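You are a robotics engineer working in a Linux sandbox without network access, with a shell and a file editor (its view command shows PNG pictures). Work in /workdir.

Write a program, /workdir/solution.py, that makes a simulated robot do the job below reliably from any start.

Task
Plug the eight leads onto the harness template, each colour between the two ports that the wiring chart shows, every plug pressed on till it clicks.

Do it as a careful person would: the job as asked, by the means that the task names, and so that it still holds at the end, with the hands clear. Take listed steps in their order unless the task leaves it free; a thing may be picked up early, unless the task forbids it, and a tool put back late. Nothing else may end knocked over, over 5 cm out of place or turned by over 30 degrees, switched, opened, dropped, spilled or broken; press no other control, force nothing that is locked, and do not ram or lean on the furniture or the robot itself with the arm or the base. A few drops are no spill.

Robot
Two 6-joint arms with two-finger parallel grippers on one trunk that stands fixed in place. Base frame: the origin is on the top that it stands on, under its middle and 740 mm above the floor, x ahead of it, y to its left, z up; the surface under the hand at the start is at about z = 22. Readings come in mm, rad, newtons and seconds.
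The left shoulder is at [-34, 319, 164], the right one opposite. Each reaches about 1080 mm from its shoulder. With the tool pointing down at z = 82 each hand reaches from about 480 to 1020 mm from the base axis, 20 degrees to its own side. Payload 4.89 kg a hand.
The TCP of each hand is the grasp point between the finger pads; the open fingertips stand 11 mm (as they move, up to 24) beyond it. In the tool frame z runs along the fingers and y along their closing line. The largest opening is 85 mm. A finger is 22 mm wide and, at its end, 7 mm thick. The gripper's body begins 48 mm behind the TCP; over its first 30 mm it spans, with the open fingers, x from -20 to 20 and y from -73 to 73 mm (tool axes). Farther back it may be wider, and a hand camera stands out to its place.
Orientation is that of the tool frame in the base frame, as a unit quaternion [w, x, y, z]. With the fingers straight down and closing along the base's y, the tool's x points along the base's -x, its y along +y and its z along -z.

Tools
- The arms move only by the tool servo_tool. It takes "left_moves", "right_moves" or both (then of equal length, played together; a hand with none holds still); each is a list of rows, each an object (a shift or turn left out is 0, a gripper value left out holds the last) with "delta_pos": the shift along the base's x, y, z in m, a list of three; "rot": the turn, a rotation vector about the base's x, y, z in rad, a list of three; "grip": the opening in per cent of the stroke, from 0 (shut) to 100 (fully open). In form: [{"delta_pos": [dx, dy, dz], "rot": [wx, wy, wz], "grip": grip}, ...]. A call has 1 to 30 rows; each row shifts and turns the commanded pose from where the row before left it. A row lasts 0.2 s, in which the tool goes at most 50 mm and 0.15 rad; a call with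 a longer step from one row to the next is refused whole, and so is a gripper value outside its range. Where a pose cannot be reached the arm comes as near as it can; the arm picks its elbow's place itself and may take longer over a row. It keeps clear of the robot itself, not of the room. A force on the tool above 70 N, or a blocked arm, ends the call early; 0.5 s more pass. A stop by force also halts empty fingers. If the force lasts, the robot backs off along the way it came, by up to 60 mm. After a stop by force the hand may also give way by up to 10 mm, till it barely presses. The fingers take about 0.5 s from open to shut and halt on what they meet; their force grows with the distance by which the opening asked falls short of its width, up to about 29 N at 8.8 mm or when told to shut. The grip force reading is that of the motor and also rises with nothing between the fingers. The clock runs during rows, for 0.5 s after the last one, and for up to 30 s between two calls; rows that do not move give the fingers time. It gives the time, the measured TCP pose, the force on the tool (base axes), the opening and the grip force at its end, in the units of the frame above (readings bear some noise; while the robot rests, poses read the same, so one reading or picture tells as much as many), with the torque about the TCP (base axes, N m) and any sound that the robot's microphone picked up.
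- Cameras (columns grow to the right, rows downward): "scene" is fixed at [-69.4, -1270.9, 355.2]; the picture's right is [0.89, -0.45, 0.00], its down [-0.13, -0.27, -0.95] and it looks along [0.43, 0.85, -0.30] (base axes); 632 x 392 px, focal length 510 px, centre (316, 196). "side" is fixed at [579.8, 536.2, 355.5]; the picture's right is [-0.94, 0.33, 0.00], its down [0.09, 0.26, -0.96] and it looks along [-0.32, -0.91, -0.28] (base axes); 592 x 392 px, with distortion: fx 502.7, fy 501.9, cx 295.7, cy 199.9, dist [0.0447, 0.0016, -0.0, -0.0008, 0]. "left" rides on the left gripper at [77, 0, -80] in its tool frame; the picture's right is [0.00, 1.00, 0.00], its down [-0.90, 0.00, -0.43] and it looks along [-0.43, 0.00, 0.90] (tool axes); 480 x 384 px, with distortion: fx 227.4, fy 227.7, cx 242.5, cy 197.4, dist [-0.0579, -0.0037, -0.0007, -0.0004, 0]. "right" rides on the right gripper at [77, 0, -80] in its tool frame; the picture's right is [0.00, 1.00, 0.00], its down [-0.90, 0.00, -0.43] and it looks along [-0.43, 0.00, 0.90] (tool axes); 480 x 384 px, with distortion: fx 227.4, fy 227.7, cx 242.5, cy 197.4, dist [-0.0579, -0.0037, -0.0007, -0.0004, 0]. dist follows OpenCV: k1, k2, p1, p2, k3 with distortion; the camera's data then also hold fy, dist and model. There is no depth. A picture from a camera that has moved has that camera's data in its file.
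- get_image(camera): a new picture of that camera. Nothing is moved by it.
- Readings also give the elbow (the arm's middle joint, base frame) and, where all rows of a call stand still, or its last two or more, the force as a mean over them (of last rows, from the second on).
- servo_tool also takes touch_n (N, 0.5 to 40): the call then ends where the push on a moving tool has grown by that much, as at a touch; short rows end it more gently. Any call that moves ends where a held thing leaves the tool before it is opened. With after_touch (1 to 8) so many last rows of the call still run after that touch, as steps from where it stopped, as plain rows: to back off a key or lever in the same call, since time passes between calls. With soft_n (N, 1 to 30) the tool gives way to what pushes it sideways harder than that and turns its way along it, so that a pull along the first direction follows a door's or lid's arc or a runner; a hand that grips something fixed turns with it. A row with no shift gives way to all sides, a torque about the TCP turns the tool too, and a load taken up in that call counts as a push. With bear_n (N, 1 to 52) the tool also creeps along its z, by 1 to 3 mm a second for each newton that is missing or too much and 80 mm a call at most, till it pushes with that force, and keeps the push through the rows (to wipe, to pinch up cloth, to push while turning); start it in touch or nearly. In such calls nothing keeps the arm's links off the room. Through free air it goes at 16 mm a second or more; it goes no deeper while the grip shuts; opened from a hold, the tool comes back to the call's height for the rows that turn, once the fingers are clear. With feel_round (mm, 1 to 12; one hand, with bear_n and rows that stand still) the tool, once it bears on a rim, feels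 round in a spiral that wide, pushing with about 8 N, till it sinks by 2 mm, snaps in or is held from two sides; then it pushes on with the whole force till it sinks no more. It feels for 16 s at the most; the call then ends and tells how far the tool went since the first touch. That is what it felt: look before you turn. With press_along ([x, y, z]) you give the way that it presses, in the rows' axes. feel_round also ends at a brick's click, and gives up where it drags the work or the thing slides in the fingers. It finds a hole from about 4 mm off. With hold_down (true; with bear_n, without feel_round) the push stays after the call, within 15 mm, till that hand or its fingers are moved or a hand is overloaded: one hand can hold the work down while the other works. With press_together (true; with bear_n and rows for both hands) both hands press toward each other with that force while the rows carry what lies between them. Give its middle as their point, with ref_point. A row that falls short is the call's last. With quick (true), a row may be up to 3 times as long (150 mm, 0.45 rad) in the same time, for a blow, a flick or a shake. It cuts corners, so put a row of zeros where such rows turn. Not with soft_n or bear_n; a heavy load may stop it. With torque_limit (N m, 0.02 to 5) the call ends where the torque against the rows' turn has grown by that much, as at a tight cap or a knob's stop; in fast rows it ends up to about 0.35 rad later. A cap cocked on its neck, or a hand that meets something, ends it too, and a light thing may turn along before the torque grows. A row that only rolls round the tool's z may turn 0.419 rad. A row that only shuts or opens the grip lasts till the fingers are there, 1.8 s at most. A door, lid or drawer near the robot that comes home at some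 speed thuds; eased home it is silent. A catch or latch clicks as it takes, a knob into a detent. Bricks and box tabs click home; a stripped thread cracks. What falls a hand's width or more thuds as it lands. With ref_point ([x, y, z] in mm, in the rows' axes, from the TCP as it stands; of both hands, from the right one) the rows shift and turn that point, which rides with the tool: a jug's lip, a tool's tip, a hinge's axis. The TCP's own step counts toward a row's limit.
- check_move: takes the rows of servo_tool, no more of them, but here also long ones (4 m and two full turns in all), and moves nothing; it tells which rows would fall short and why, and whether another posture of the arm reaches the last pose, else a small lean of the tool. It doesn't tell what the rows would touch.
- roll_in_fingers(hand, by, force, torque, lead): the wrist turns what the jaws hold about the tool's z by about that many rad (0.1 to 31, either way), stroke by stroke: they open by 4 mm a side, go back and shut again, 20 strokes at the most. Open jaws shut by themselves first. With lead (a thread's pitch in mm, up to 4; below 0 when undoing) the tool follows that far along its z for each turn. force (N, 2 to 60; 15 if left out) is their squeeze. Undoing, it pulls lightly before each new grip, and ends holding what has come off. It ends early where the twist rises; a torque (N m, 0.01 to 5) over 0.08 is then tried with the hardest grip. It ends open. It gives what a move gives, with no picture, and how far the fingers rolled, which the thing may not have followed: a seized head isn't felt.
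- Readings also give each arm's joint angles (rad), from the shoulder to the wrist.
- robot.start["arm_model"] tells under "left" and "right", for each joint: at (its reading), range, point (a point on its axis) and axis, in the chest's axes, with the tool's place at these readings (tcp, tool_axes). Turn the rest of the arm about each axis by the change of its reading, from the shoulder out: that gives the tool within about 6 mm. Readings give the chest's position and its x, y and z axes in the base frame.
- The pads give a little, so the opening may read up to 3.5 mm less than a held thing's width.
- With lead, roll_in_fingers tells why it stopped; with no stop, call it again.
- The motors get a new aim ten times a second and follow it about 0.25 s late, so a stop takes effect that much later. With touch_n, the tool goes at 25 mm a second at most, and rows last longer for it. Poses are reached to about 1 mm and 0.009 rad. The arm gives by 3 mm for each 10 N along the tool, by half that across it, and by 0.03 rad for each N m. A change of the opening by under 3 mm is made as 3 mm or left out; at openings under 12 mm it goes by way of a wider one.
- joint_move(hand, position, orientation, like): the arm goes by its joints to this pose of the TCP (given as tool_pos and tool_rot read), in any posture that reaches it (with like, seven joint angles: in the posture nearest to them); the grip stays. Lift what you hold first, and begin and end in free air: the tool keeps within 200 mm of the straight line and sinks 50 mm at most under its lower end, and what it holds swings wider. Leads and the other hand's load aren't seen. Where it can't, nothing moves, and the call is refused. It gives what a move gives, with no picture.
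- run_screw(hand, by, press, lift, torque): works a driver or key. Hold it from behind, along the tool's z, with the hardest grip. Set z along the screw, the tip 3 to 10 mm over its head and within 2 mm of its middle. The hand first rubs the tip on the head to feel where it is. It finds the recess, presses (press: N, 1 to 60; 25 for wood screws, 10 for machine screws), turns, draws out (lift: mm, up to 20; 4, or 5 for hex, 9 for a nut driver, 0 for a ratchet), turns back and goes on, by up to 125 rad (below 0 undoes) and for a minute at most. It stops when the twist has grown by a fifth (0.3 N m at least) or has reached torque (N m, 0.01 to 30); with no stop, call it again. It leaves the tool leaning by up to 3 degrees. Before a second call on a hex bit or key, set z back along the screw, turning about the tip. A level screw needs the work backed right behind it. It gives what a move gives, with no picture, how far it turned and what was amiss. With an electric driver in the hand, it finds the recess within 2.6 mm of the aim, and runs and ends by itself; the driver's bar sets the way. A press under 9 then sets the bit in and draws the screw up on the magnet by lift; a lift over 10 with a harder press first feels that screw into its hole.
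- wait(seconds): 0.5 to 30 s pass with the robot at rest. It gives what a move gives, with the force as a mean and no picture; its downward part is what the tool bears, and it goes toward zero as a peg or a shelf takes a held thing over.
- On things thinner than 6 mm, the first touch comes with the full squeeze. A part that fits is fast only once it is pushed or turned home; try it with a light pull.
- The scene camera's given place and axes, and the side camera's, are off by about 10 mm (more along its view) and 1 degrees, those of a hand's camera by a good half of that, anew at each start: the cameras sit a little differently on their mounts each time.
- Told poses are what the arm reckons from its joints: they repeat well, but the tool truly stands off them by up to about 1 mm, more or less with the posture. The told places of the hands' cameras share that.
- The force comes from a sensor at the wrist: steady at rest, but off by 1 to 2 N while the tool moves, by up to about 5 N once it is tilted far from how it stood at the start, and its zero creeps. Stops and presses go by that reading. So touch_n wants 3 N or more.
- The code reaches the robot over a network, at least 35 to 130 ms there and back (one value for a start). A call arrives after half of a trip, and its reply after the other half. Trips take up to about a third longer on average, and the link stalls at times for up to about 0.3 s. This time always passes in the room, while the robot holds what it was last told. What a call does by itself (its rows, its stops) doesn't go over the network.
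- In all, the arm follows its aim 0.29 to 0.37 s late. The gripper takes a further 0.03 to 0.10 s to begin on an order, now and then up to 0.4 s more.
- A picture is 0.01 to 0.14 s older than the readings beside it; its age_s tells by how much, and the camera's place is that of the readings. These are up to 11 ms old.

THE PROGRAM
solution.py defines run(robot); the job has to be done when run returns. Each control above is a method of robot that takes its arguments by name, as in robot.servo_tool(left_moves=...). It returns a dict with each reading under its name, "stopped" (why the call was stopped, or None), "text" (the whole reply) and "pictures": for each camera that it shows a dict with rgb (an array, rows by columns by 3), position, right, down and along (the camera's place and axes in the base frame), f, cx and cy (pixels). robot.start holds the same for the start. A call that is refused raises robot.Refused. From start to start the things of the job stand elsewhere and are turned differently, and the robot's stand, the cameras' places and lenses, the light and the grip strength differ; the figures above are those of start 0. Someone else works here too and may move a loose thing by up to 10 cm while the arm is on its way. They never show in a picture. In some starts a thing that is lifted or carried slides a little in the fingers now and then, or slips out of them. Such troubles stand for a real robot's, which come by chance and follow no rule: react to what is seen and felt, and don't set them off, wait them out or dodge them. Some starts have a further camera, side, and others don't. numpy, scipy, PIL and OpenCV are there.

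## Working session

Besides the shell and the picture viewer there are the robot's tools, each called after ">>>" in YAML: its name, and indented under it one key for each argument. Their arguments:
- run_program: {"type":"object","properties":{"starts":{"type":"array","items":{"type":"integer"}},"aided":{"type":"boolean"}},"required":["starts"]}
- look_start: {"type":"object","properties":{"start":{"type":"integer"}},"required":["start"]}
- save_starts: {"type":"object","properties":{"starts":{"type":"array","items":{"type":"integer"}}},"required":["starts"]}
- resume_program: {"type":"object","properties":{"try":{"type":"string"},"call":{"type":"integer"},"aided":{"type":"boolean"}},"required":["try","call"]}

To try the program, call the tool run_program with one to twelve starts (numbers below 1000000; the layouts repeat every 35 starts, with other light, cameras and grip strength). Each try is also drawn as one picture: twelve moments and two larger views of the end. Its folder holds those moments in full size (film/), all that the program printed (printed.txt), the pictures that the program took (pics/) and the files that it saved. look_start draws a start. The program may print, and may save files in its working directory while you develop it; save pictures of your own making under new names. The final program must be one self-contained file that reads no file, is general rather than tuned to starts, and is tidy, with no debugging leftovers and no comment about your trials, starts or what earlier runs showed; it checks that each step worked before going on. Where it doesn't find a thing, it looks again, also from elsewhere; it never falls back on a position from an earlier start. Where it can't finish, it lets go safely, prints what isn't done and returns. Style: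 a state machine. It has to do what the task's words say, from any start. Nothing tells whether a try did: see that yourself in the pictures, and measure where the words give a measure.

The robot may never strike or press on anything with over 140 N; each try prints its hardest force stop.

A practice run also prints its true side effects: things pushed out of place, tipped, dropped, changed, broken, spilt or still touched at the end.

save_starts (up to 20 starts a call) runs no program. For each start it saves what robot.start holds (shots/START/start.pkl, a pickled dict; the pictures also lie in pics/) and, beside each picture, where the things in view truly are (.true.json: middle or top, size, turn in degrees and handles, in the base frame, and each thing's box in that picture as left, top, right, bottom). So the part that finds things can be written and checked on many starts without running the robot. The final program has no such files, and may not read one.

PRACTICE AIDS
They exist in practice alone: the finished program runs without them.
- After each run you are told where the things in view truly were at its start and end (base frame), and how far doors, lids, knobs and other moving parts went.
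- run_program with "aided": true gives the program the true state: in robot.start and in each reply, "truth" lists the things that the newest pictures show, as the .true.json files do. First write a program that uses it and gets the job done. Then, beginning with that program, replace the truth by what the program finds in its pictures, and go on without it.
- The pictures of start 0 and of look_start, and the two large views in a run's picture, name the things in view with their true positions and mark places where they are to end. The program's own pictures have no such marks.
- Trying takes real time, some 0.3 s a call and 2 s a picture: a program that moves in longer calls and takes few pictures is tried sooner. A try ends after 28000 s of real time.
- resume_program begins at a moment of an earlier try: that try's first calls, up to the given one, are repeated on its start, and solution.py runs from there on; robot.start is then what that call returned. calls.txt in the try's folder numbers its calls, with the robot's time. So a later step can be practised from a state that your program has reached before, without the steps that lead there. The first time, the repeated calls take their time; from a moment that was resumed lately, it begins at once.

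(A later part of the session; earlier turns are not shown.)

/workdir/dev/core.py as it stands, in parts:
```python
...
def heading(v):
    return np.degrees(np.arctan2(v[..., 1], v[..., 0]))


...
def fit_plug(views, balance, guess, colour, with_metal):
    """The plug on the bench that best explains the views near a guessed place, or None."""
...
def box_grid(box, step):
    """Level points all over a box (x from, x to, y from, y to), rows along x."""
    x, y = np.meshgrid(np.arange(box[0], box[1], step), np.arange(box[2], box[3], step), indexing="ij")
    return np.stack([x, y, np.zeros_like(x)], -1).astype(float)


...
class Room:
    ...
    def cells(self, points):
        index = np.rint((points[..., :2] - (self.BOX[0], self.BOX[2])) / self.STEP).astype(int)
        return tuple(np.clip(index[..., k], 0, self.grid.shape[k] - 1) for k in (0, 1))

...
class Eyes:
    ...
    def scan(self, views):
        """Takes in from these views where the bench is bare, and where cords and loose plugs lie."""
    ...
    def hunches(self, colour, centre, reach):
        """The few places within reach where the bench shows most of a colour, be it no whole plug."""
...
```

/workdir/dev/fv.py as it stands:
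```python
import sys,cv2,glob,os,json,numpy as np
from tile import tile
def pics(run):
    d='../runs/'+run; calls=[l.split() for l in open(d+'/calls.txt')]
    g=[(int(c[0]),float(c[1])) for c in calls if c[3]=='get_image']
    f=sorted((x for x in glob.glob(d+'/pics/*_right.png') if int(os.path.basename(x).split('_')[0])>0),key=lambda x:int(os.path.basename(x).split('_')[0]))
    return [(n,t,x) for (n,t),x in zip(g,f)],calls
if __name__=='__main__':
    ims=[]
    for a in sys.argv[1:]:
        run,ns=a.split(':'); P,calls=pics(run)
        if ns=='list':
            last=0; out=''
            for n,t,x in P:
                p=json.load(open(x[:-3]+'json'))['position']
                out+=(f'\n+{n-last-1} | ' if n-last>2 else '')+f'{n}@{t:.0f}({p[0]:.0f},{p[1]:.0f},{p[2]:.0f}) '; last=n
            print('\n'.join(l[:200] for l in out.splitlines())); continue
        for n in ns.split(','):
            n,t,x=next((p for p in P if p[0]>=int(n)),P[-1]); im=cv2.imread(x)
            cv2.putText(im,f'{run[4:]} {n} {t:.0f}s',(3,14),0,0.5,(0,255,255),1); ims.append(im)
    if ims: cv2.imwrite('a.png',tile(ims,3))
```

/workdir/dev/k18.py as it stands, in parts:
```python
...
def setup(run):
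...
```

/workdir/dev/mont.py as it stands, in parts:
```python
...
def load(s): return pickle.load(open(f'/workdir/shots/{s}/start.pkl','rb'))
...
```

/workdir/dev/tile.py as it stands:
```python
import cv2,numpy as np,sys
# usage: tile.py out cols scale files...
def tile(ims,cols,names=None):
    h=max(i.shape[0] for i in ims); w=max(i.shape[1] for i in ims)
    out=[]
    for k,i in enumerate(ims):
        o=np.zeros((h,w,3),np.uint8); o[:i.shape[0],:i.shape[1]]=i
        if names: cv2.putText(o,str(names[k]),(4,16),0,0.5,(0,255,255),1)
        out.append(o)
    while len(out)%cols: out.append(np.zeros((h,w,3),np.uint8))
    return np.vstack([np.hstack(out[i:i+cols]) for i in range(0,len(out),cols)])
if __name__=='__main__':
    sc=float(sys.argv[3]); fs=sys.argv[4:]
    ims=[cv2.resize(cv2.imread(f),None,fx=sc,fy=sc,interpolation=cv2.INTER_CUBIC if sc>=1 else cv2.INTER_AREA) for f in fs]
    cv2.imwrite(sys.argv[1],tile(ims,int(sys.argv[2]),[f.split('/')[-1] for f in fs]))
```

```bash
cd /workdir/dev; export PYTHONPATH=$PYTHONPATH:.; python fv.py 040_start32:449,459,461,463,503,505,748,758,760; python fv.py 040_start32:list | sed -n '20,22p;33,36p' ; cat parts/p5_look.py
```

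```text
+17 | 421@980(289,-745,200) 423@981(313,-754,176) 425@983(463,-745,145) 427@985(420,-680,145) 429@988(287,-714,161) 431@989(185,-680,145) 433@991(123,-780,144) 
+15 | 449@1051(434,-75,200) 451@1053(418,-479,233) 453@1056(314,-480,232) 455@1058(313,-294,233) 457@1059(419,-294,232) 459@1065(366,-195,176) 461@1067(453,-51,176) 463@1069(364,-62,145) 465@1072(490,
+3 | 495@1113(418,-479,233) 497@1115(313,-480,231) 499@1117(313,-294,233) 501@1119(418,-293,232) 503@1124(491,-61,266) 505@1126(370,-71,271) 507@1128(221,-72,271) 509@1130(336,-387,271) 511@1133(221,-
+18 | 748@1571(390,-119,200) 750@1574(418,-480,232) 752@1576(314,-479,233) 754@1578(313,-294,232) 756@1580(419,-293,232) 758@1586(490,-62,267) 760@1587(371,-72,271) 762@1589(221,-71,271) 764@1591(336,
+2 | 779@1614(418,-478,234) 781@1616(314,-480,232) 783@1618(312,-294,233) 785@1620(418,-293,232) 
+3 | 789@1626(418,-480,232) 791@1628(314,-480,233) 793@1631(313,-294,233) 795@1632(418,-293,232) 797@1638(489,-61,266) 799@1640(370,-72,271) 801@1642(222,-73,271) 803@1644(336,-386,271) 805@1646(222,-
+2 | 818@1667(419,-480,233) 820@1669(314,-479,233) 822@1671(314,-294,233) 824@1673(419,-293,232) 

# ---------------------------------------------------------------- looking about

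class Eyes:
    """Finds the template, the chart and the plugs, and keeps the room's maps up to date."""

    def __init__(self, hand):
        self.hand, self.room = hand, hand.room
        self.board = self.chart = self.wiring = None
        self.balance = np.ones(3, np.float32)
        shape = self.room.grid.shape[:2]
        self.bench, self.bare = np.zeros(shape, bool), np.zeros(shape, bool)
        self.cords = {colour: np.zeros(shape, bool) for colour in COLOURS}
        self.hints = {colour: np.zeros(shape, np.float32) for colour in COLOURS}
        self.loose = {colour: [] for colour in COLOURS}
        self.stations, self.references = [], []

    def look_from(self, pose, lowest=70.0):
        self.hand.travel(pose, opening=STROKE, lowest=lowest, rest=1)
        return self.hand.look()

    def vantage(self, targets, eyes, spread=25.0):
        """The pose, quickest to reach, that puts the camera at one of these places with the targets in view."""
        hand, targets, eyes = self.hand, np.atleast_2d(targets), np.atleast_2d(eyes)
        bearing = hand.arm.bearing(targets.mean(0))
        turns = np.array(list(itertools.product(np.r_[hand.pose[3], bearing + np.arange(-150, 151, 15)],
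                                                (-25, -12, 0, 6, 12, 25, 38, 50))))
        poses = np.hstack([np.repeat(eyes, len(turns), 0), np.tile(turns, (len(eyes), 1))])
        axes = tool_axes(poses)
        x, y, z = np.einsum("tni,nij->jtn", targets[:, None] - poses[:, :3], axes)
        depth, high = 0.9 * z - 0.43 * x, 0.9 * x + 0.43 * z
        poses[:, :3] -= axes @ CAMERA
        seen = (high - spread > -0.05 * depth) & (high + spread < 0.75 * depth) & (abs(y) + spread < 0.95 * depth)
        lowest = np.where(self.room.beside("board", poses) < 45, max(hand.arches - 13, 30), 30)
        poses = poses[seen.all(0) & (poses[:, 2] > lowest)]
        effort = np.linalg.norm(poses[:, :3] - hand.pose[:3], axis=1) + 5 * np.hypot(*(poses - hand.pose)[:, 3:].T)
        effort += 0.8 * abs(poses[:, 3] - bearing) + 2 * abs(poses[:, 4] - 15)
        clear = hand.margin(poses, STROKE) > 12 if len(poses) else np.zeros(0, bool)
        return poses[clear][effort[clear].argmin()] if clear.any() else None

    def find_board(self):
        """Finds the template, and from several views of it how the camera sits on the hand."""
        hand = self.hand
        for x, y in ((380, -390), (380, -200), (380, -600), (480, -390), (330, -390)):
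            first = self.look_from([x, y, 250, 0, 10], lowest=250)
            rough = spot_board(first)
            if rough is not None:
                break
        else:
            raise Stuck("the template is not in sight")
        self.room.put_board(rough)
        self.room.planes = [chart_solid(np.r_[on_board(rough, [OUTLINE[1] + 5, 0, 0])[:2], rough[3]])]
        pictures = [first.picture]
        for x, y, z, yaw, pitch in ((45, 0, 125, 0, 12), (10, -40, 85, 80, 5), (30, 0, 70, 0, 38), (10, 60, 85, -95, 5),
                                    (20, 40, 110, -150, -10)):
            pose = np.r_[on_board(rough, [x, y, z]), yaw + rough[3], pitch]
            if hand.margin(pose, STROKE)[0] > 8:
                pictures.append(self.look_from(pose).picture)
        fits = [fit_board(pictures, lambda x: (x[:4], x[4:]), np.r_[shifted(rough, first.axes @ shift), shift, 0, 0, 0],
                          lambda x: np.r_[x[4:7] / 20, (x[2] - BOARD_TOP) * 0.5], (12, 9, 7, 5, 3, 2, 1.5))
                for shift in itertools.product((-9, 0, 9), (-9, 0, 9), (0,))]
        x, share = max(fits, key=lambda fit: fit[1])
        if share < 0.4:
            raise Stuck("the template's edges do not fit")
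        self.board, hand.mount = x[:4], x[4:]
        self.room.put_board(self.board)
        around = box_grid((-200, 100, -260, 260), 4.0)
        outside = ~in_box(around, np.array(OUTLINE) * 1.15)
        around = on_board(self.board, around) * [1, 1, 0]
        views = [View(p, hand.mount) for p in pictures]
        tone = np.median(np.vstack([v.sample(around)[outside & v.shows(around)] for v in views]), 0)
        self.balance = (WOOD / tone).astype(np.float32)

    def board_views(self):
        """Views of the template's four quarters, from the same poses each time."""
        if self.stations:
            return [self.look_from(pose, lowest=110) for pose in self.stations]
        stations, views = [], []
        for x, y in ((60, -93), (-60, -93), (-60, 93), (60, 93)):
            middle = on_board(self.board, [x, y, 0])
            pose = self.vantage(middle, [middle + (dx, 0, 210) for dx in (0, -15)], spread=72)
            if pose is not None:
                stations.append(pose)
                views.append(self.look_from(pose, lowest=110))
        self.stations = stations
        return views

    def stray(self, views, colour, seated):
        known = seated + [place * [1, 1, 0] for place in self.loose[colour]]
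        return find_stray(views, self.references, self.balance, self.board, colour, known)

    def find_wiring(self):
        near = np.r_[on_board(self.board, [OUTLINE[1] + 40, 0, 0])[:2], self.board[3]]
        views = []
        for x, y, z, yaw, pitch in ((90, 0, 250, -175, 25), (80, 60, 220, -165, 25), (80, -60, 220, -180, 25),
                                    (40, 0, 280, -175, 30)):
            pose = np.r_[on_board(self.board, [x, y, z]), yaw + self.board[3], pitch]
            if self.hand.margin(pose, STROKE)[0] > 10:
                views.append(self.look_from(pose))
                reading = read_chart(views, self.balance, near)
                if reading:
                    self.chart, self.wiring = reading
                    behind = level(self.board[3])
                    self.room.planes = [chart_solid(self.chart), [(-behind, -behind @ self.chart - CHART_DEPTH)]]
                    return
        raise Stuck("the chart cannot be read")

    def hidden(self, view, points):
        """Whether the template or the chart stands between the camera and points beside the template."""
        rise = (view.eye - points) / (view.eye[2] - points[..., 2:])
        covered = np.zeros(points.shape[:-1], bool)
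        for name in ("board", "parts"):
            top = self.room.layers[name][0]
            covered |= (self.room.beside(name, points + rise * (top - points[..., 2:])) < 1) & (points[..., 2] < top)
        return covered

    def scan(self, views):
        """Takes in from these views where the bench is bare, and where cords and loose plugs lie."""
        room, sightings = self.room, []
        nearest = np.full(self.bench.shape, np.inf)
        for view in views:
            corners = room.cells(view.eye + np.outer((-1.2, 1.2), (1, 1, 0)) * view.eye[2])
            part = tuple(slice(*ends) for ends in corners)
            flat = room.grid[part] + UP * 2
            rgb = cv2.GaussianBlur(view.rgb * self.balance, (0, 0), 0.6)
            ground = ground_of(rgb, 60 * view.focal[0] / view.eye[2])
            tint, shade = chroma(rgb), rgb[..., 0] / ground[..., 0]
            wood = (abs(tint[..., 0] + 4) < 25) & (abs(tint[..., 1]) < 11) & (shade > 0.74) & (shade < 1.3)
            wood &= rgb[..., 0] > 0.35 * np.percentile(rgb[:200, :, 0], 70)
            likes = np.dstack([likeness(rgb, ground, colour) for colour in COLOURS] + [wood]).astype(np.float32)
            tinted = (view.sample(flat, rgb / ground) - 1) @ unit(CORD_TINTS).T
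            away = np.linalg.norm((flat - view.eye)[..., :2], axis=-1) / view.eye[2]
            seen = view.shows(flat) & (away < 1.15) & ~self.hidden(view, flat)
            low, high = view.sample(flat, likes), view.sample(flat + UP * 9, likes)
            wood, best = np.zeros_like(self.bench), seen & (away < nearest[part])
            wood[part] = (low[..., -1] > 0.6) & seen
            self.bench |= wood
            nearest[part][best], self.bare[part][best] = away[best], wood[part][best]
            for k, colour in enumerate(COLOURS):
                self.cords[colour][part][best] = ((tinted.argmax(-1) == k) & (tinted[..., k] > 0.22))[best]
                self.hints[colour][part][best] = high[..., k][best]
                blobs = self.blobs(view, rgb, colour, flat[0, 0] + UP * 9, high[..., k] > 0.5, wood)
                sightings += [(doubt, colour, place) for doubt, place in blobs]
        for colour in COLOURS:
            kept = [p for p in self.loose[colour] if nearest[room.cells(p)] > 0.8
                    or not any(view.shows(p + 18 * level(np.arange(0, 360, 30.0))).all() for view in views)]
            rivals = [p for other in HUES for p in self.loose[other] if colour not in HUES]
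            found = [place for _, of, place in sorted(sightings, key=lambda s: s[0]) if of == colour]
            found += [p for p in self.loose[colour] if colour in HUES and self.hints[colour][room.cells(p)] > 0.5]
            for place in found:
                if all(np.linalg.norm((place - p)[:2]) > gap for ps, gap in ((kept, 15), (rivals, 12)) for p in ps):
                    kept.append(place)
            self.loose[colour] = kept

    def blobs(self, view, rgb, colour, corner, mask, wood):
        """(doubt, place) of each plug-sized blob with bench around it, in a map that begins at that corner."""
        room, found = self.room, []
        _, _, stats, centres = cv2.connectedComponentsWithStats(
            cv2.morphologyEx(mask.astype(np.uint8), cv2.MORPH_OPEN, disc(3)))
        for stat, centre in zip(stats[1:], centres[1:]):
            place = corner + np.r_[centre[::-1], 0] * room.STEP
            away = np.linalg.norm((place - view.eye)[:2]) / view.eye[2]
            ring = place + level(np.arange(0, 360, 10.0)) * 22
            around = wood[room.cells(ring)].sum() / max((room.beside("board", ring) > 8).sum(), 12)
            if not (100 < stat[cv2.CC_STAT_AREA] * room.STEP ** 2 < 600 and stat[2:4].max() * room.STEP < 36
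                    and away < 1.1 and around > 0.4 and view.shows(place + (ring - place) * 0.6).all()
                    and self.on_open_bench(place) and room.gap(place[None], skip=room.layers)[0] > 2):
                continue
            tone = np.median(view.sample((place + (ring - place) * 0.15)[None], rgb)[0], 0)
            alike = np.linalg.norm(view.sample(ring[None], rgb)[0] - tone, axis=1) < 0.2 * np.linalg.norm(tone)
            if alike.mean() < 0.2 and could_be(tone, colour):
                found.append((away + 1 - around + 2 * alike.mean(), place))
        return found

    def hunches(self, colour, centre, reach):
        """The few places within reach where the bench shows most of a colour, be it no whole plug."""
        room, places = self.room, []
        allowed = (np.linalg.norm((room.grid - centre)[..., :2], axis=-1) < reach) & (room.layers["clutter"][1] > 4)
        allowed &= (room.layers["board"][1] > 0) & ((room.layers["loose"][1] > 2) | (colour in HUES))
        density = cv2.GaussianBlur(self.hints[colour] * allowed, (0, 0), 2.8)
        while len(places) < 3 and density.max() > 0.3:
            places.append(room.grid[np.unravel_index(density.argmax(), density.shape)] + UP * 11)
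            density[np.linalg.norm((room.grid - places[-1])[..., :2], axis=-1) < 25] = 0
        return places

    def survey(self):
        """Looks over the bench all round the template."""
        views = []
        for x, y in ((195, 325), (45, 315), (-105, 315), (10, 0), (-105, -315), (45, -315), (195, -335)):
            spot = on_board(self.board, [x, y, 0]) * [1, 1, 0]
            poses = [np.r_[spot + [dx, 0, 150], 0, pitch] for dx, pitch in ((0, 15), (-20, 10), (30, 25), (60, 35))]
            clear = [pose for pose in poses if self.hand.margin(pose, STROKE)[0] > 10]
            if clear:
                views.append(self.look_from(clear[0], lowest=150))
        room = self.room
        for name in ("clutter", "edge"):
            room.put(name, 0.0, np.zeros_like(self.bench))
        self.scan(views)
        top = cv2.morphologyEx(self.bench.astype(np.uint8), cv2.MORPH_OPEN, disc(16))
        past_edge = room.grid[..., 1] < np.percentile(room.grid[top > 0][:, 1], 1)
        room.put("edge", -100.0, past_edge)
        clutter = ~self.bench & ~past_edge & (room.layers["board"][1] > 30)
        clutter = cv2.morphologyEx(clutter.astype(np.uint8), cv2.MORPH_OPEN, disc(11))
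        room.put("clutter", 50.0, clutter > 0)
        for places in self.loose.values():
            places[:] = filter(self.on_open_bench, places)

    def on_open_bench(self, place):
        return all(self.room.beside(name, place) > gap for name, gap in (("board", 2), ("clutter", 5), ("edge", 1)))

    def glance(self, places, spread=55.0):
        """Looks down on these places of the bench from as near as shows them all; gives the view, or None."""
        middle = np.mean(places, 0) * [1, 1, 0]
        for height, aside in ((200, 0), (230, 0), (230, 40), (270, 40), (320, 80)):
            pose = self.vantage(places, middle + UP * height + aside * level(np.arange(0, 360, 45.0)), spread)
            if pose is not None:
                view = self.look_from(pose, lowest=100)
                self.scan([view])
                return view
        return None

    def wholeness(self, view, colour, ends):
        """Near 1 if the cord runs unbroken between plugs at these places, much less if another lies across it."""
        low, high = np.min(ends, 0) - 110, np.max(ends, 0) + 110
        grid = box_grid((low[0], high[0], low[1], high[1]), 0.6) + UP * 2
        rgb = cv2.GaussianBlur(view.sample(grid, view.rgb.astype(np.float32)) * self.balance, (0, 0), 0.8)
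        around = low[0] - 150, high[0] + 150, low[1], high[1]
        others = [c for c in COLOURS if c != colour and (c == "black" or any(in_box(p, around) for p in self.loose[c]))]
        share = cord_share(rgb / ground_of(rgb, 90) - 1, colour, others or ["white"])
        share[~view.shows(grid)] = 0
        unseen = self.hidden(view, grid) | (self.room.beside("board", grid) < 8)
        ridge = (share > 0.35) & (share >= cv2.dilate(share, disc(1))) & ~unseen
        plugs = [np.linalg.norm(grid - view.at_height(view.project(p), 2.0), axis=-1) < 9 for p in ends]
        for floor in np.arange(1.4, 0.1, -0.05):
            _, parts = cv2.connectedComponents(((share > floor) | unseen | plugs[0] | plugs[1]).astype(np.uint8))
            if plugs[0].any() and set(parts[plugs[0]]) & set(parts[plugs[1]]):
                on_cord = ridge & np.isin(parts, parts[plugs[0]])
                return floor / np.median(share[on_cord]) if on_cord.any() else 1.0
        return 0.0

    def cord_toward(self, colour, place):
        """A point of the cord a hand's width from the plug at that place, or None."""
        _, parts = cv2.connectedComponents(cv2.dilate(self.cords[colour].astype(np.uint8), disc(2)))
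        away = np.linalg.norm((self.room.grid - place)[..., :2], axis=-1)
        own = np.isin(parts, parts[self.cords[colour] & (away < 16)]) & (away > 45) & (away < 65)
        return np.median(self.room.grid[own], 0) if own.any() else None

    def hooked(self, colour):
        """Whether a cord goes from its plug in under the template's near edge, and on behind its foot."""
        def local(points):
            return (np.reshape(points, (-1, 3)) - self.board[:3]) @ spin(self.board[3])
        near, right = OUTLINE[0], OUTLINE[2]
        plugs = local(self.loose[colour])
        cord = local(self.room.grid[self.cords[colour] | (self.hints[colour] > 0.5)])
        x, y, _ = cord[in_box(cord, (near - 42, near - 2, right - 25, right + 120))].T
        if in_box(plugs, (near - 170, near, right - 80, right + 120)).sum() != 1 or len(x) < 15 or x.max() < near - 22:
            return False
        return np.polyval(np.polyfit(x, y, int(np.ptp(x) > 22)), FOOT[0]) > FOOT[1] - 3

    def past_foot(self, place):
        return (place - on_board(self.board, FOOT)) @ level(self.board[3]) > 0

    def bare_without(self, colour):
        def around(mask, cells):
            return cv2.dilate(mask.astype(np.uint8), disc(cells)) > 0
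        others = np.any([self.cords[c] for c in COLOURS if c not in (colour, "black")], 0)
        open_bench = (self.room.layers["clutter"][1] > 10) & (self.room.layers["board"][1] > 10)
        return self.bare | around(self.cords[colour], 8) & ~around(others, 1) & open_bench

    def lifted(self, colour):
        """Takes a lead off the maps of the bench."""
        self.bare, self.loose[colour] = self.bare_without(colour), []
        self.cords[colour][:] = self.hints[colour][:] = False

    def elbow_room(self, colour):
        """For each cell, how far the bench is bare around it once that lead is gone."""
        taken = ~self.bare_without(colour)
        return self.room.distances(cv2.morphologyEx(taken.astype(np.uint8), cv2.MORPH_OPEN, disc(1)) > 0)

    def examine(self, colour, place):
        """Looks at a plug from three sides and gives how it lies, or None if there is none."""
        views, first = [], heading(self.hand.pose[:3] - place)
        for third in range(3):
            eyes = np.array([place + r * (level(first + 120.0 * third + a) * np.sin(t) + UP * np.cos(t))
                             for a in (0, -25, 25) for t in np.radians((36, 27)) for r in (150, 185)])
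            ground, along = place * [1, 1, 0] + UP * 3, np.arange(8, 140, 6.0)[:, None]
            open_view = [self.room.gap(ground + unit(e - ground) * along, ("loose",)).min() > 6 for e in eyes]
            for choice in (eyes[open_view], place + (eyes - place) * [0.25, 0.25, 1.15]):
                pose = self.vantage(place, choice) if len(choice) else None
                if pose is not None:
                    views.append(self.look_from(pose, lowest=min(pose[2], self.hand.pose[2])))
                    break
        fits = []
        for with_metal in (False, True):
            plug = fit_plug(views, self.balance, place, colour, with_metal)
            fits += [plug] if plug and plug.match > 0.45 else []
            if fits and fits[0].match > 0.75:
                break
        return max(fits, key=lambda fit: fit.match, default=None)
```

View /workdir/dev/a.png

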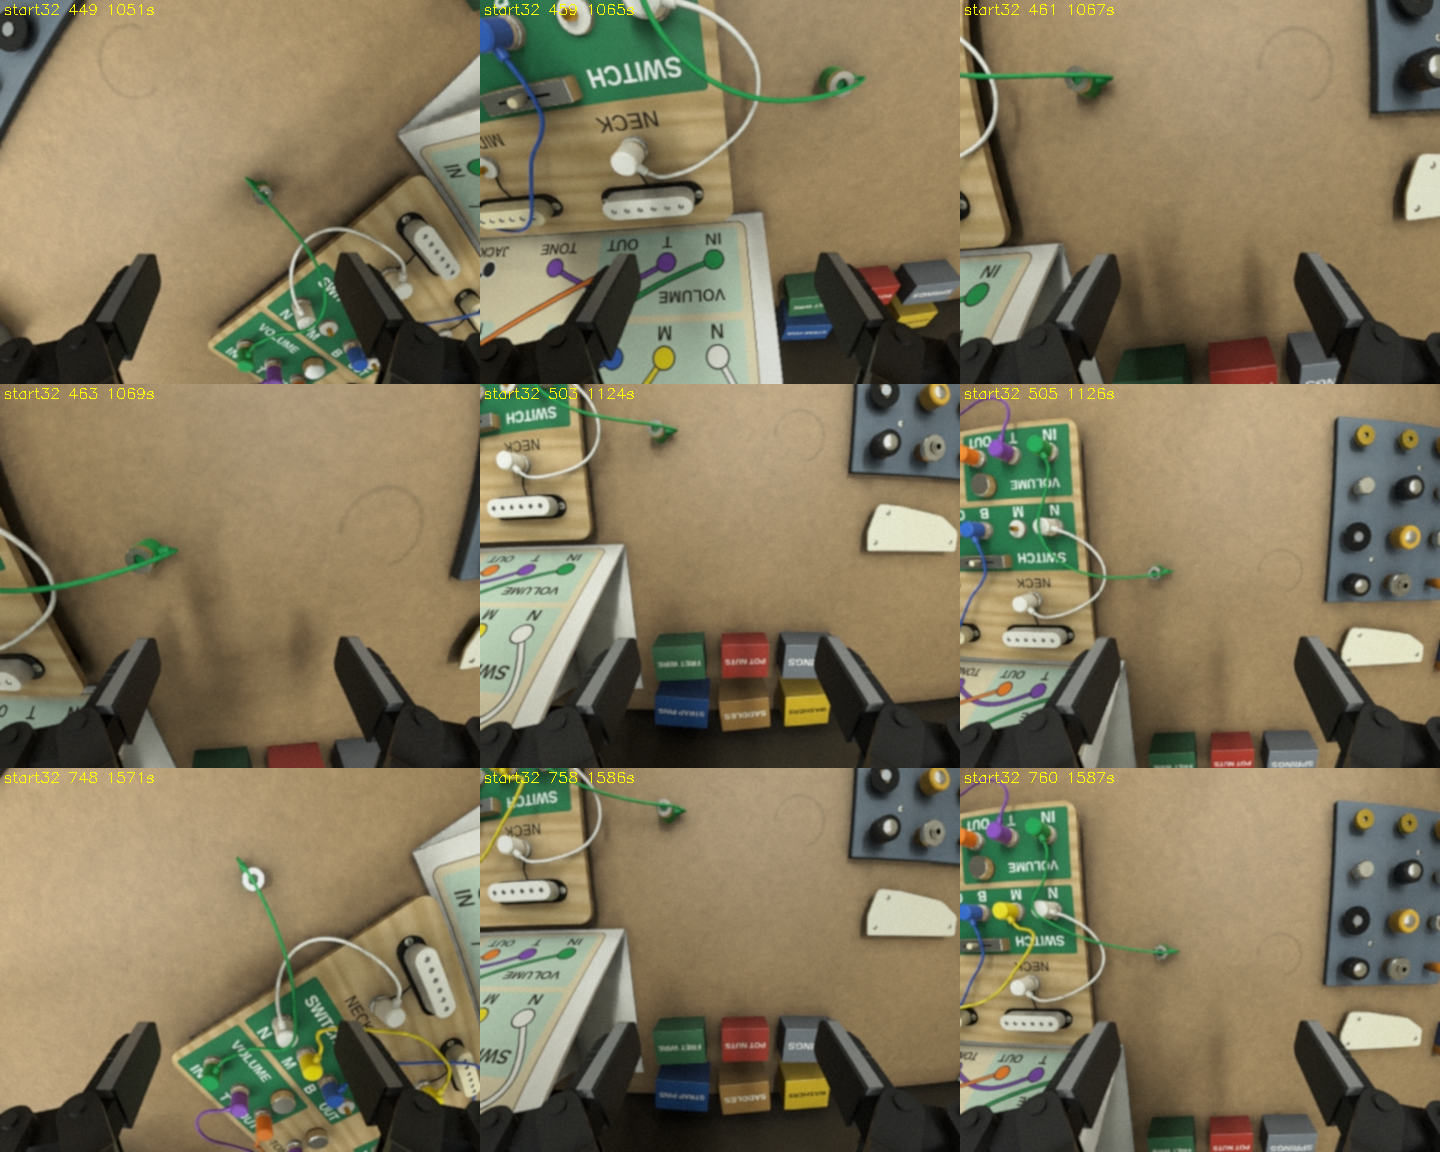

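```bash
cd /workdir/dev; cat parts/p2_colour.py; cat k18.py
```

```text
# ---------------------------------------------------------------- colours

WOOD = np.array([150.0, 120.0, 92.0], np.float32)
# Where each lead's colour lies from the bench's own in the plane of chroma().
HUES = {"red": (120, -110), "orange": (115, -20), "yellow": (115, 72), "green": (-118, 145),
        "blue": (-190, -32), "purple": (-80, -72)}
PLUG_HUES = {"red": 317, "orange": 350, "yellow": 35, "green": 131, "blue": 189, "purple": 210}
GREY = (-52, 0)
COLOURS = list(HUES) + ["white", "black"]
# By what share a cord of each colour changes the bench's red, green and blue.
CORD_TINTS = np.array([(1, -37, -32), (10, -14, -33), (25, 33, -22), (-34, -12, -20), (-38, -25, 27), (-19, -30, 20),
                       (25, 42, 70), (-40, -42, -40)], np.float32) / 100


def chroma(rgb):
    """Hue and saturation of a white-balanced image as a vector from the colour of wood."""
    rgb = rgb + WOOD * 0.05
    share = rgb / rgb.sum(-1, keepdims=True) - WOOD / WOOD.sum()
    return np.stack([(share[..., 0] - share[..., 2]) * 350, share[..., 1] * 600], -1)


def toward(tint, hue):
    """How far a tint goes toward a hue and how far it strays, as shares of that hue."""
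    hue = np.array(hue, np.float32) / np.dot(hue, hue)
    return tint @ hue, abs(tint[..., 0] * hue[1] - tint[..., 1] * hue[0])


def likeness(rgb, ground, colour, close=False):
    """0 to 1 for each pixel: how much it looks like a lead of that colour on that ground."""
    tint = chroma(rgb)
    if colour in HUES:
        along, astray = toward(tint, HUES[colour])
        along = along * ramp(astray - 0.15 * along, 0.25, 0.1)
        if not close:
            return ramp(along, 0.15, 0.6)
        brightness = np.clip(rgb.sum(-1) / ground.sum(-1), 0.75, 1.5)
        full = np.clip(np.percentile(along, 97), 0.6, 1.3)
        return ramp(np.minimum(along / full, 1 - (1 - along / full) * brightness), 0.2, 0.75)
    plain = ramp(np.linalg.norm(tint - np.array(GREY) * 0.6, axis=-1), 85, 55)
    if colour == "white":
        paler = (rgb[..., 2] / ground[..., 2] - 1) * ramp(toward(tint, GREY)[0], 0.0, 0.4) * plain
        full = np.clip(np.percentile(paler, 97), 0.4, 1.6) if close else 0.7
        return ramp(paler / full, 0.15, 0.8)
    darker = rgb[..., 0] / ground[..., 0]
    grey = ramp(toward(tint, GREY)[0], 0.3, 0.8) * ramp(darker, 1.0, 0.8)
    return np.maximum(ramp(darker, 0.72, 0.38), grey) * plain


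def could_be(tone, colour):
    """Whether a white-balanced tone may be that of a plug of that colour."""
    tint = chroma(tone)
    if colour not in HUES:
        return np.linalg.norm(tint) < 78 and tint[0] < -15
    return colour == min(PLUG_HUES, key=lambda other: abs(wrap(PLUG_HUES[other] - heading(tint))))


def cord_share(change, colour, others):
    """How much of a cord of that colour each pixel holds, where it may be mixed with one of the others."""
    own, shares, misfits = CORD_TINTS[COLOURS.index(colour)], [], []
    for other in others:
        pair = np.array([own, CORD_TINTS[COLOURS.index(other)]])
        second = np.maximum(change @ np.linalg.pinv(pair)[:, 1:], 0)
        first = np.maximum((change - second * pair[1]) @ own / (own @ own), 0)
        shares.append(first)
        misfits.append(np.linalg.norm(change - first[..., None] * own - second * pair[1], axis=-1) + 0.03 * first)
    return np.take_along_axis(np.array(shares), np.argmin(misfits, 0)[None], 0)[0]


def ground_of(rgb, span):
    """The image with everything narrower than about half the span (pixels) taken out."""
    step = max(int(span / 15), 1)
    small = np.clip(rgb[::step, ::step] * 0.7, 1, 255).astype(np.uint8)
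    smooth = cv2.medianBlur(small, 15).astype(np.float32) / 0.7
    return cv2.resize(smooth, rgb.shape[1::-1], interpolation=cv2.INTER_LINEAR)


# ---------------------------------------------------------------- plugs in pictures

@dataclass
class Plug:
    """A plug's place: the middle of its body, and its axes (stub, sideways, mouth to top)."""
    middle: np.ndarray
    axes: np.ndarray
    match: float = 1.0

    @property
    def stub(self):
        return self.axes[:, 0]

    @property
    def axis(self):
        return self.axes[:, 2]

    @property
    def tilt(self):
        return np.degrees(np.arccos(np.clip(self.axis[2], -1, 1)))

    def at(self, height):
        return self.middle + self.axis * (height - BODY_MIDDLE)


def plug_axes(stub, axis):
    side = unit(np.cross(axis, stub))
    return np.stack([np.cross(side, axis), side, axis], -1)


class Patch:
    """A view redrawn as if aimed straight at one point, for comparing it with a plug's outline."""
    STEP, HALF = 0.8, 26

    def __init__(self, view, balance, point, colour):
        self.eye, self.range = view.eye, np.linalg.norm(point - view.eye)
        self.along = unit(point - view.eye)
        right = unit(np.cross(view.axes[:, 1], self.along))
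        self.across = np.stack([right, np.cross(self.along, right)], -1)
        wide = np.moveaxis(np.mgrid[-45:46, -45:46][::-1], 0, -1) * self.STEP
        points = point + wide @ self.across.T
        rgb = view.sample(points, view.rgb.astype(np.float32)) * balance
        rgb = cv2.GaussianBlur(rgb, (0, 0), 0.6)
        ground = ground_of(rgb, 75)
        inner = (slice(45 - self.HALF, 46 + self.HALF),) * 2
        self.rgb, self.points, self.grid = rgb[inner], points[inner], wide[inner].astype(np.float32)
        body = likeness(rgb, ground, colour, close=True)[inner].astype(np.float32)
        self.body = cv2.morphologyEx(body, cv2.MORPH_CLOSE, disc(1.5))
        along, astray = toward(chroma(self.rgb), GREY)
        along -= np.clip(toward(chroma(ground[inner]), GREY)[0], 0, 0.5)
        shiny = ramp(self.rgb[..., 2] / ground[inner][..., 2], 1.0, 1.5)
        self.metal = np.maximum(ramp(along, 0.15, 0.6) * (colour != "black"), shiny)
        self.metal = (self.metal * ramp(astray, 0.6, 0.3) * (1 - self.body)).astype(np.float32)
        self.valid = view.shows(self.points)
        self.near = self.valid & (np.linalg.norm(self.grid, axis=-1) < 20.5)
        self.colour = colour

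    def blob_ray(self, with_metal):
        """The ray through the plug-sized blob nearest to the patch's middle, or None."""
        solid = cv2.GaussianBlur((self.body + with_metal * self.metal) * self.valid, (0, 0), 1.0) > 0.45
        solid = cv2.morphologyEx(solid.astype(np.uint8), cv2.MORPH_CLOSE, disc(2))
        count, _, stats, centres = cv2.connectedComponentsWithStats(
            cv2.morphologyEx(solid, cv2.MORPH_OPEN, disc(5)))
        centres = [(centres[i] - self.HALF) * self.STEP for i in range(1, count)
                   if stats[i, cv2.CC_STAT_AREA] * self.STEP ** 2 < 620]
        if not centres:
            return None
        return unit(self.along * self.range + self.across @ min(centres, key=np.linalg.norm))

    def _flat(self, points):
        scale = self.range / ((points - self.eye) @ self.along)[:, None]
        return ((points - self.eye) @ self.across * scale).astype(np.float32), scale.astype(np.float32)

    def _cylinder(self, grid, start, end, radius):
        """Distance of the grid's points from the outlines of cylinders."""
        (a, scale_a), (b, scale_b) = self._flat(start), self._flat(end)
        length = np.linalg.norm(b - a, axis=1, keepdims=True) + 1e-6
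        way = (b - a + 1e-6) / np.linalg.norm(b - a + 1e-6, axis=1, keepdims=True)
        normal = way[:, ::-1] * np.float32([-1, 1])
        s = way @ grid.T - (way * a).sum(1, keepdims=True)
        t = abs(normal @ grid.T - (normal * a).sum(1, keepdims=True))
        width = radius * (scale_a + (scale_b - scale_a) * np.clip(s / length, 0, 1))
        distance = np.maximum(t - width, np.maximum(-s, s - length))
        for centre, offset, r in ((start, s, radius * scale_a), (end, s - length, radius * scale_b)):
            facing = abs((unit(end - start) * unit(centre - self.eye)).sum(1, keepdims=True))
            minor = r * np.maximum(facing, 0.08).astype(np.float32)
            p, q = offset / minor, t / r
            g = np.sqrt(p * p + q * q) + 1e-6
            rim = (g - 1) * g / (np.sqrt((p / minor) ** 2 + (q / r) ** 2) + 1e-7)
            distance = np.minimum(distance, np.maximum(rim, t - r))
        return distance

    def outline(self, middles, axes, swell, keep):
        """What share of each kept pixel plugs' coloured parts, their collars and their lit parts would cover."""
        grid, stub, axis = self.grid[keep], axes[:, :, 0], axes[:, :, 2]
        mouth = middles - axis * BODY_MIDDLE
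        shoulder, root, top = (mouth + axis * height for height in (COLLAR_HEIGHT, STUB_HEIGHT, HEIGHT))

        def cover(*cylinder):
            return np.clip(0.5 + (np.float32(swell)[:, None] - self._cylinder(grid, *cylinder)) / 2.0, 0, 1)
        body, collar = cover(shoulder, top, RADIUS), cover(mouth, shoulder, COLLAR_RADIUS)
        neck = np.maximum(cover(root, root + stub * STUB_REACH, STUB_RADIUS),
                          cover(root, root + stub * (STUB_REACH + 4), CORD_RADIUS))
        coloured = lit = np.maximum(body, neck)
        if self.colour == "white":
            ridge, upright = 4 * unit(UP - axis * axis[:, 2:]), ramp(axis[:, 2:], 0.5, 0.8)
            lit = (upright * cover(top - axis * 0.2, top, RADIUS)
                   + ramp(abs(axis[:, 2:]), 0.8, 0.5) * cover(shoulder + axis + ridge, top - axis + ridge, 4.5))
            lit = np.maximum(lit, 0.6 * neck * (1 - body))
        mouth_first = ((axis * unit(middles - self.eye)).sum(1) > 0)[:, None]
        in_front = np.where(mouth_first, 1 - collar, 1)
        return coloured * in_front, np.where(mouth_first, collar, collar * (1 - coloured)), lit * in_front

    def misfit(self, middles, axes, swell, sparse=False):
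        keep = self.near & (np.indices(self.near.shape) % 2 == 0).all(0) if sparse else self.near
        coloured, collar, lit = self.outline(middles, axes, swell, keep)
        body, metal = self.body[keep], self.metal[keep]
        shaded = (coloured - lit) * (0.15 + 0.6 * body)
        if self.colour not in HUES:
            lit = lit + shaded + collar * (0.15 + 0.5 * body)
        return np.concatenate([lit - body, 0.6 * (0.6 * collar - metal) * (1 - (shaded > 0) * coloured)], 1)


def lowest_point(middles, axes):
    rise = axes[..., 2, 2]
    lean = np.sqrt(np.maximum(1 - rise * rise, 0) + 1e-4)
    body = -abs(rise) * (HEIGHT - BODY_MIDDLE) - lean * RADIUS
    stub = axes[..., 2, 0] * STUB_REACH + rise * (STUB_HEIGHT - BODY_MIDDLE) - CORD_RADIUS
    return middles[..., 2] + np.min([body, stub, -rise * BODY_MIDDLE - lean * COLLAR_RADIUS], 0)


def descend(residuals, start, steps, rounds=14):
    """Damped least squares for a function that takes many guesses at once; gives (cost, guess)."""
    x, damping = np.array(start, float), 0.05
    cost = np.inf
    for _ in range(rounds):
        r = residuals(np.vstack([x, x + np.diag(steps)])).astype(float)
        slope = r[1:] - r[0]
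        normal = slope @ slope.T
        tries = [x - steps * np.linalg.solve(normal + (d * np.diag(normal).mean() + 1e-9) * np.eye(len(x)),
                                             slope @ r[0]) * gain
                 for d, gain in ((damping * 0.1, 2.0), (damping * 0.1, 1.0), (damping, 1.0), (damping * 20, 1.0))]
        costs = (residuals(np.array(tries)).astype(float) ** 2).sum(1)
        cost = r[0] @ r[0]
        if costs.min() > cost - 0.02:
            break
        x, cost = tries[costs.argmin()], costs.min()
    return cost, x


def fit_plug(views, balance, guess, colour, with_metal):
    """The plug on the bench that best explains the views near a guessed place, or None."""
    for _ in range(2):
        patches = [Patch(v, balance, guess, colour) for v in views]
        rays = [(p.eye, p.blob_ray(with_metal)) for p in patches]
        rays = [(eye, np.eye(3) - np.outer(r, r)) for eye, r in rays if r is not None]
        if len(rays) < 2:
            return None
        guess = np.linalg.solve(sum(m for _, m in rays) + 0.003 * np.eye(3),
                                sum(m @ eye for eye, m in rays) + 0.003 * guess)
    patches = [Patch(v, balance, guess, colour) for v in views]
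    tones = np.vstack([p.rgb[p.valid & (p.body > 0.5) & (np.linalg.norm(p.grid, axis=-1) < 10)] for p in patches])
    if not len(tones) or colour != "black" and not could_be(np.median(tones, 0), colour):
        return None
    turns = level(np.arange(0, 360, 15.0))
    families = [[plug_axes(t, UP) for t in turns], [plug_axes(t, -UP) for t in turns],
                [plug_axes(np.cross(UP, t) * np.cos(r) + UP * np.sin(r), t)
                 for t in turns for r in np.radians([-15, 40, 90, 140, 195])]]
    results = []
    for family, keep in zip(families, (1, 1, 4)):
        family = np.array(family)
        middles, swell = np.tile(guess, (len(family), 1)), np.zeros(len(family))
        costs = sum((p.misfit(middles, family, swell, True) ** 2).sum(1) for p in patches)
        seeds = []
        for axes in family[np.argsort(costs)]:
            if len(seeds) < keep and all(np.trace(axes.T @ s) < 2.0 for s in seeds):
                seeds.append(axes)
        if keep > 1:
            seeds.append(seeds[0] * [1, -1, -1])
        for seed in seeds:
            def residuals(x, seed=seed):
                axes = Rotation.from_rotvec(x[:, 3:6]).as_matrix() @ seed
                rest = lowest_point(x[:, :3], axes)
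                askew = axes[:, 2:, 2] * axes[:, :2, 2]
                priors = np.column_stack([x[:, 6] * 2, 3 * np.minimum(rest, 0) + 7 * np.tanh(np.maximum(rest, 0) / 4),
                                          7 * askew / np.hypot(0.1, np.linalg.norm(askew, axis=1, keepdims=True))])
                return np.hstack([p.misfit(x[:, :3], axes, x[:, 6]) for p in patches] + [priors])
            cost, x = descend(residuals, np.r_[guess, np.zeros(4)], np.r_[[0.2] * 3, [0.025] * 3, 0.1])
            results.append((cost, Plug(x[:3], Rotation.from_rotvec(x[3:6]).as_matrix() @ seed)))
    cost, plug = min(results, key=lambda r: r[0])
    blank = sum((p.body ** 2 + (0.6 * p.metal) ** 2)[p.near].sum() for p in patches)
    plug.match = 1 - cost / (blank + 1e-6)
    plug.results, plug.patches = results, patches  #D
    return plug

import os; os.environ['OMP_NUM_THREADS']=os.environ['OPENBLAS_NUM_THREADS']='1'
import sys,glob,json,cv2,numpy as np,itertools,pickle
from core import *
from fv import pics
np.set_printoptions(suppress=True,precision=1,linewidth=200)
def ld(f):
    p=json.load(open(f[:-3]+'json')); p['rgb']=cv2.imread(f)[:,:,::-1].copy(); return p
class H:
    def __init__(s): s.room=Room()
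def setup(run):
    P,_=pics(run); pictures=[ld(p[2]) for p in P[:6]]
    first=View(pictures[0]); rough=spot_board(first)
    x,s=max((fit_board(pictures, lambda x: (x[:4], x[4:]), np.r_[shifted(rough, first.axes @ shift), shift, 0, 0, 0],
              lambda x: np.r_[x[4:7] / 20, (x[2] - BOARD_TOP) * 0.5], (12, 9, 7, 5, 3, 2, 1.5)) for shift in itertools.product((-9, 0, 9), (-9, 0, 9), (0,))),key=lambda f:f[1])
    e=Eyes(H()); e.board,mount=x[:4],x[4:]; e.room.put_board(e.board)
    around = box_grid((-200, 100, -260, 260), 4.0); outside = ~in_box(around, np.array(OUTLINE) * 1.15)
    around = on_board(e.board, around) * [1, 1, 0]; views = [View(p, mount) for p in pictures]
    e.balance = (WOOD / np.median(np.vstack([v.sample(around)[outside & v.shows(around)] for v in views]), 0)).astype(np.float32)
    V=lambda i:View(ld(P[i][2]),mount)
    e.references=[V(i) for i in range(7,11)]
    e.room.planes=[chart_solid(np.r_[on_board(e.board,[OUTLINE[1]+20,0,0])[:2],e.board[3]])]
    sv=iter([V(i) for i in range(11,18)]); e.look_from=lambda *a,**k:next(sv); e.hand.margin=lambda *a:[99]
    e.survey()
    pos=np.array([json.load(open(p[2][:-3]+'json'))['position'] for p in P])
    quads=[i for i in range(18,len(P)-3) if abs(pos[i:i+4]-pos[7:11]).max()<6]
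    return e,P,V,quads
if __name__=='__main__':
  for run in sys.argv[1:]:
    e,P,V,quads=setup(run); print(run,e.board)
    for i in quads[:9]:
        views=[V(j) for j in range(i,i+4)]
        e.loose={c:[] for c in COLOURS}; e.scan(views)
        ports=[on_board(e.board,[*p,4]) for p in PORTS.values()]
        out=[]
        for c in COLOURS:
            l,p=find_stray(views,e.references,e.balance,e.board,c,ports)
            if l>0.45: out.append(f'{c} {l:.2f} {p-e.board[:3]}')
        print(' ',P[i][0],'stray',out,'bench',{c:[p-e.board[:3] for p in ps] for c,ps in e.loose.items() if ps},flush=True)
```

```bash
cd /workdir/dev; export PYTHONPATH=$PYTHONPATH:.; cat > k30.py <<'E'
from k18 import *
import time
run='040_start32'
e,P,V,quads=setup(run)
idx={p[0]:i for i,p in enumerate(P)}
pos=lambda n: np.array(json.load(open(P[idx[n]][2][:-3]+'json'))['position'])
print([(p[0],pos(p[0]).round().tolist()) for p in P if 449<=p[0]<=495])
true=np.array([397,-115,10.])
anchor=np.array([278,-228,40.])
e.loose['green']=[]
e.scan([V(idx[449])]); print('glance',e.loose['green'],e.hunches('green',anchor,300))
e.scan([V(idx[n]) for n in (451,453,455,457)]); print('board',e.loose['green'],e.hunches('green',anchor,300))
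for g in e.hunches('green',anchor,300)[:1]+[true]:
  for m in (False,True):
    p=fit_plug([V(idx[n]) for n in (459,461,463)],e.balance,g,'green',m)
    print(g,m,p and (p.middle,p.tilt,round(p.match,2),heading(p.stub)))
e.scan([V(idx[n]) for n in (503,505,507)]); print('survey',e.loose['green'],e.hunches('green',anchor,300))
d=cv2.GaussianBlur(e.hints['green'],(0,0),2.8); print(d[e.room.cells(true+box_grid((-15,15,-15,15),1.5))].max())
e.scan([V(idx[748])]); print('748',e.loose['green'],e.hunches('green',anchor,300))
d=cv2.GaussianBlur(e.hints['green'],(0,0),2.8); print(d[e.room.cells(true+box_grid((-15,15,-15,15),1.5))].max())
E
timeout 200 python k30.py & python fv.py 040_start413:list | cut -c1-150 | awk 'NR%1==0' | cut -c1-110 | head -150 > l413.txt; wait; wc -l l413.txt
```

```text
[(449, [434.0, -75.0, 200.0]), (451, [418.0, -479.0, 233.0]), (453, [314.0, -480.0, 232.0]), (455, [313.0, -294.0, 233.0]), (457, [419.0, -294.0, 232.0]), (459, [366.0, -195.0, 176.0]), (461, [453.0, -51.0, 176.0]), (463, [364.0, -62.0, 145.0]), (465, [490.0, -62.0, 266.0]), (467, [371.0, -72.0, 271.0]), (469, [221.0, -72.0, 271.0]), (471, [336.0, -386.0, 271.0]), (473, [221.0, -702.0, 271.0]), (475, [372.0, -701.0, 271.0]), (477, [491.0, -722.0, 267.0]), (479, [386.0, -202.0, 176.0]), (481, [434.0, -43.0, 176.0]), (483, [353.0, -75.0, 144.0]), (485, [418.0, -479.0, 233.0]), (487, [313.0, -480.0, 232.0]), (489, [314.0, -294.0, 233.0]), (491, [418.0, -294.0, 232.0]), (495, [418.0, -479.0, 233.0])]
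66 l413.txtTraceback (most recent call last):
  File "/workdir/dev/k30.py", line 11, in <module>
    e.scan([V(idx[449])]); print('glance',e.loose['green'],e.hunches('green',anchor,300))
                                                           ~~~~~~~~~^^^^^^^^^^^^^^^^^^^^
  File "/workdir/dev/core.py", line 1082, in hunches
    allowed &= (room.layers["board"][1] > 0) & ((room.layers["loose"][1] > 2) | (colour in HUES))
                                                 ~~~~~~~~~~~^^^^^^^^^
KeyError: 'loose'
```

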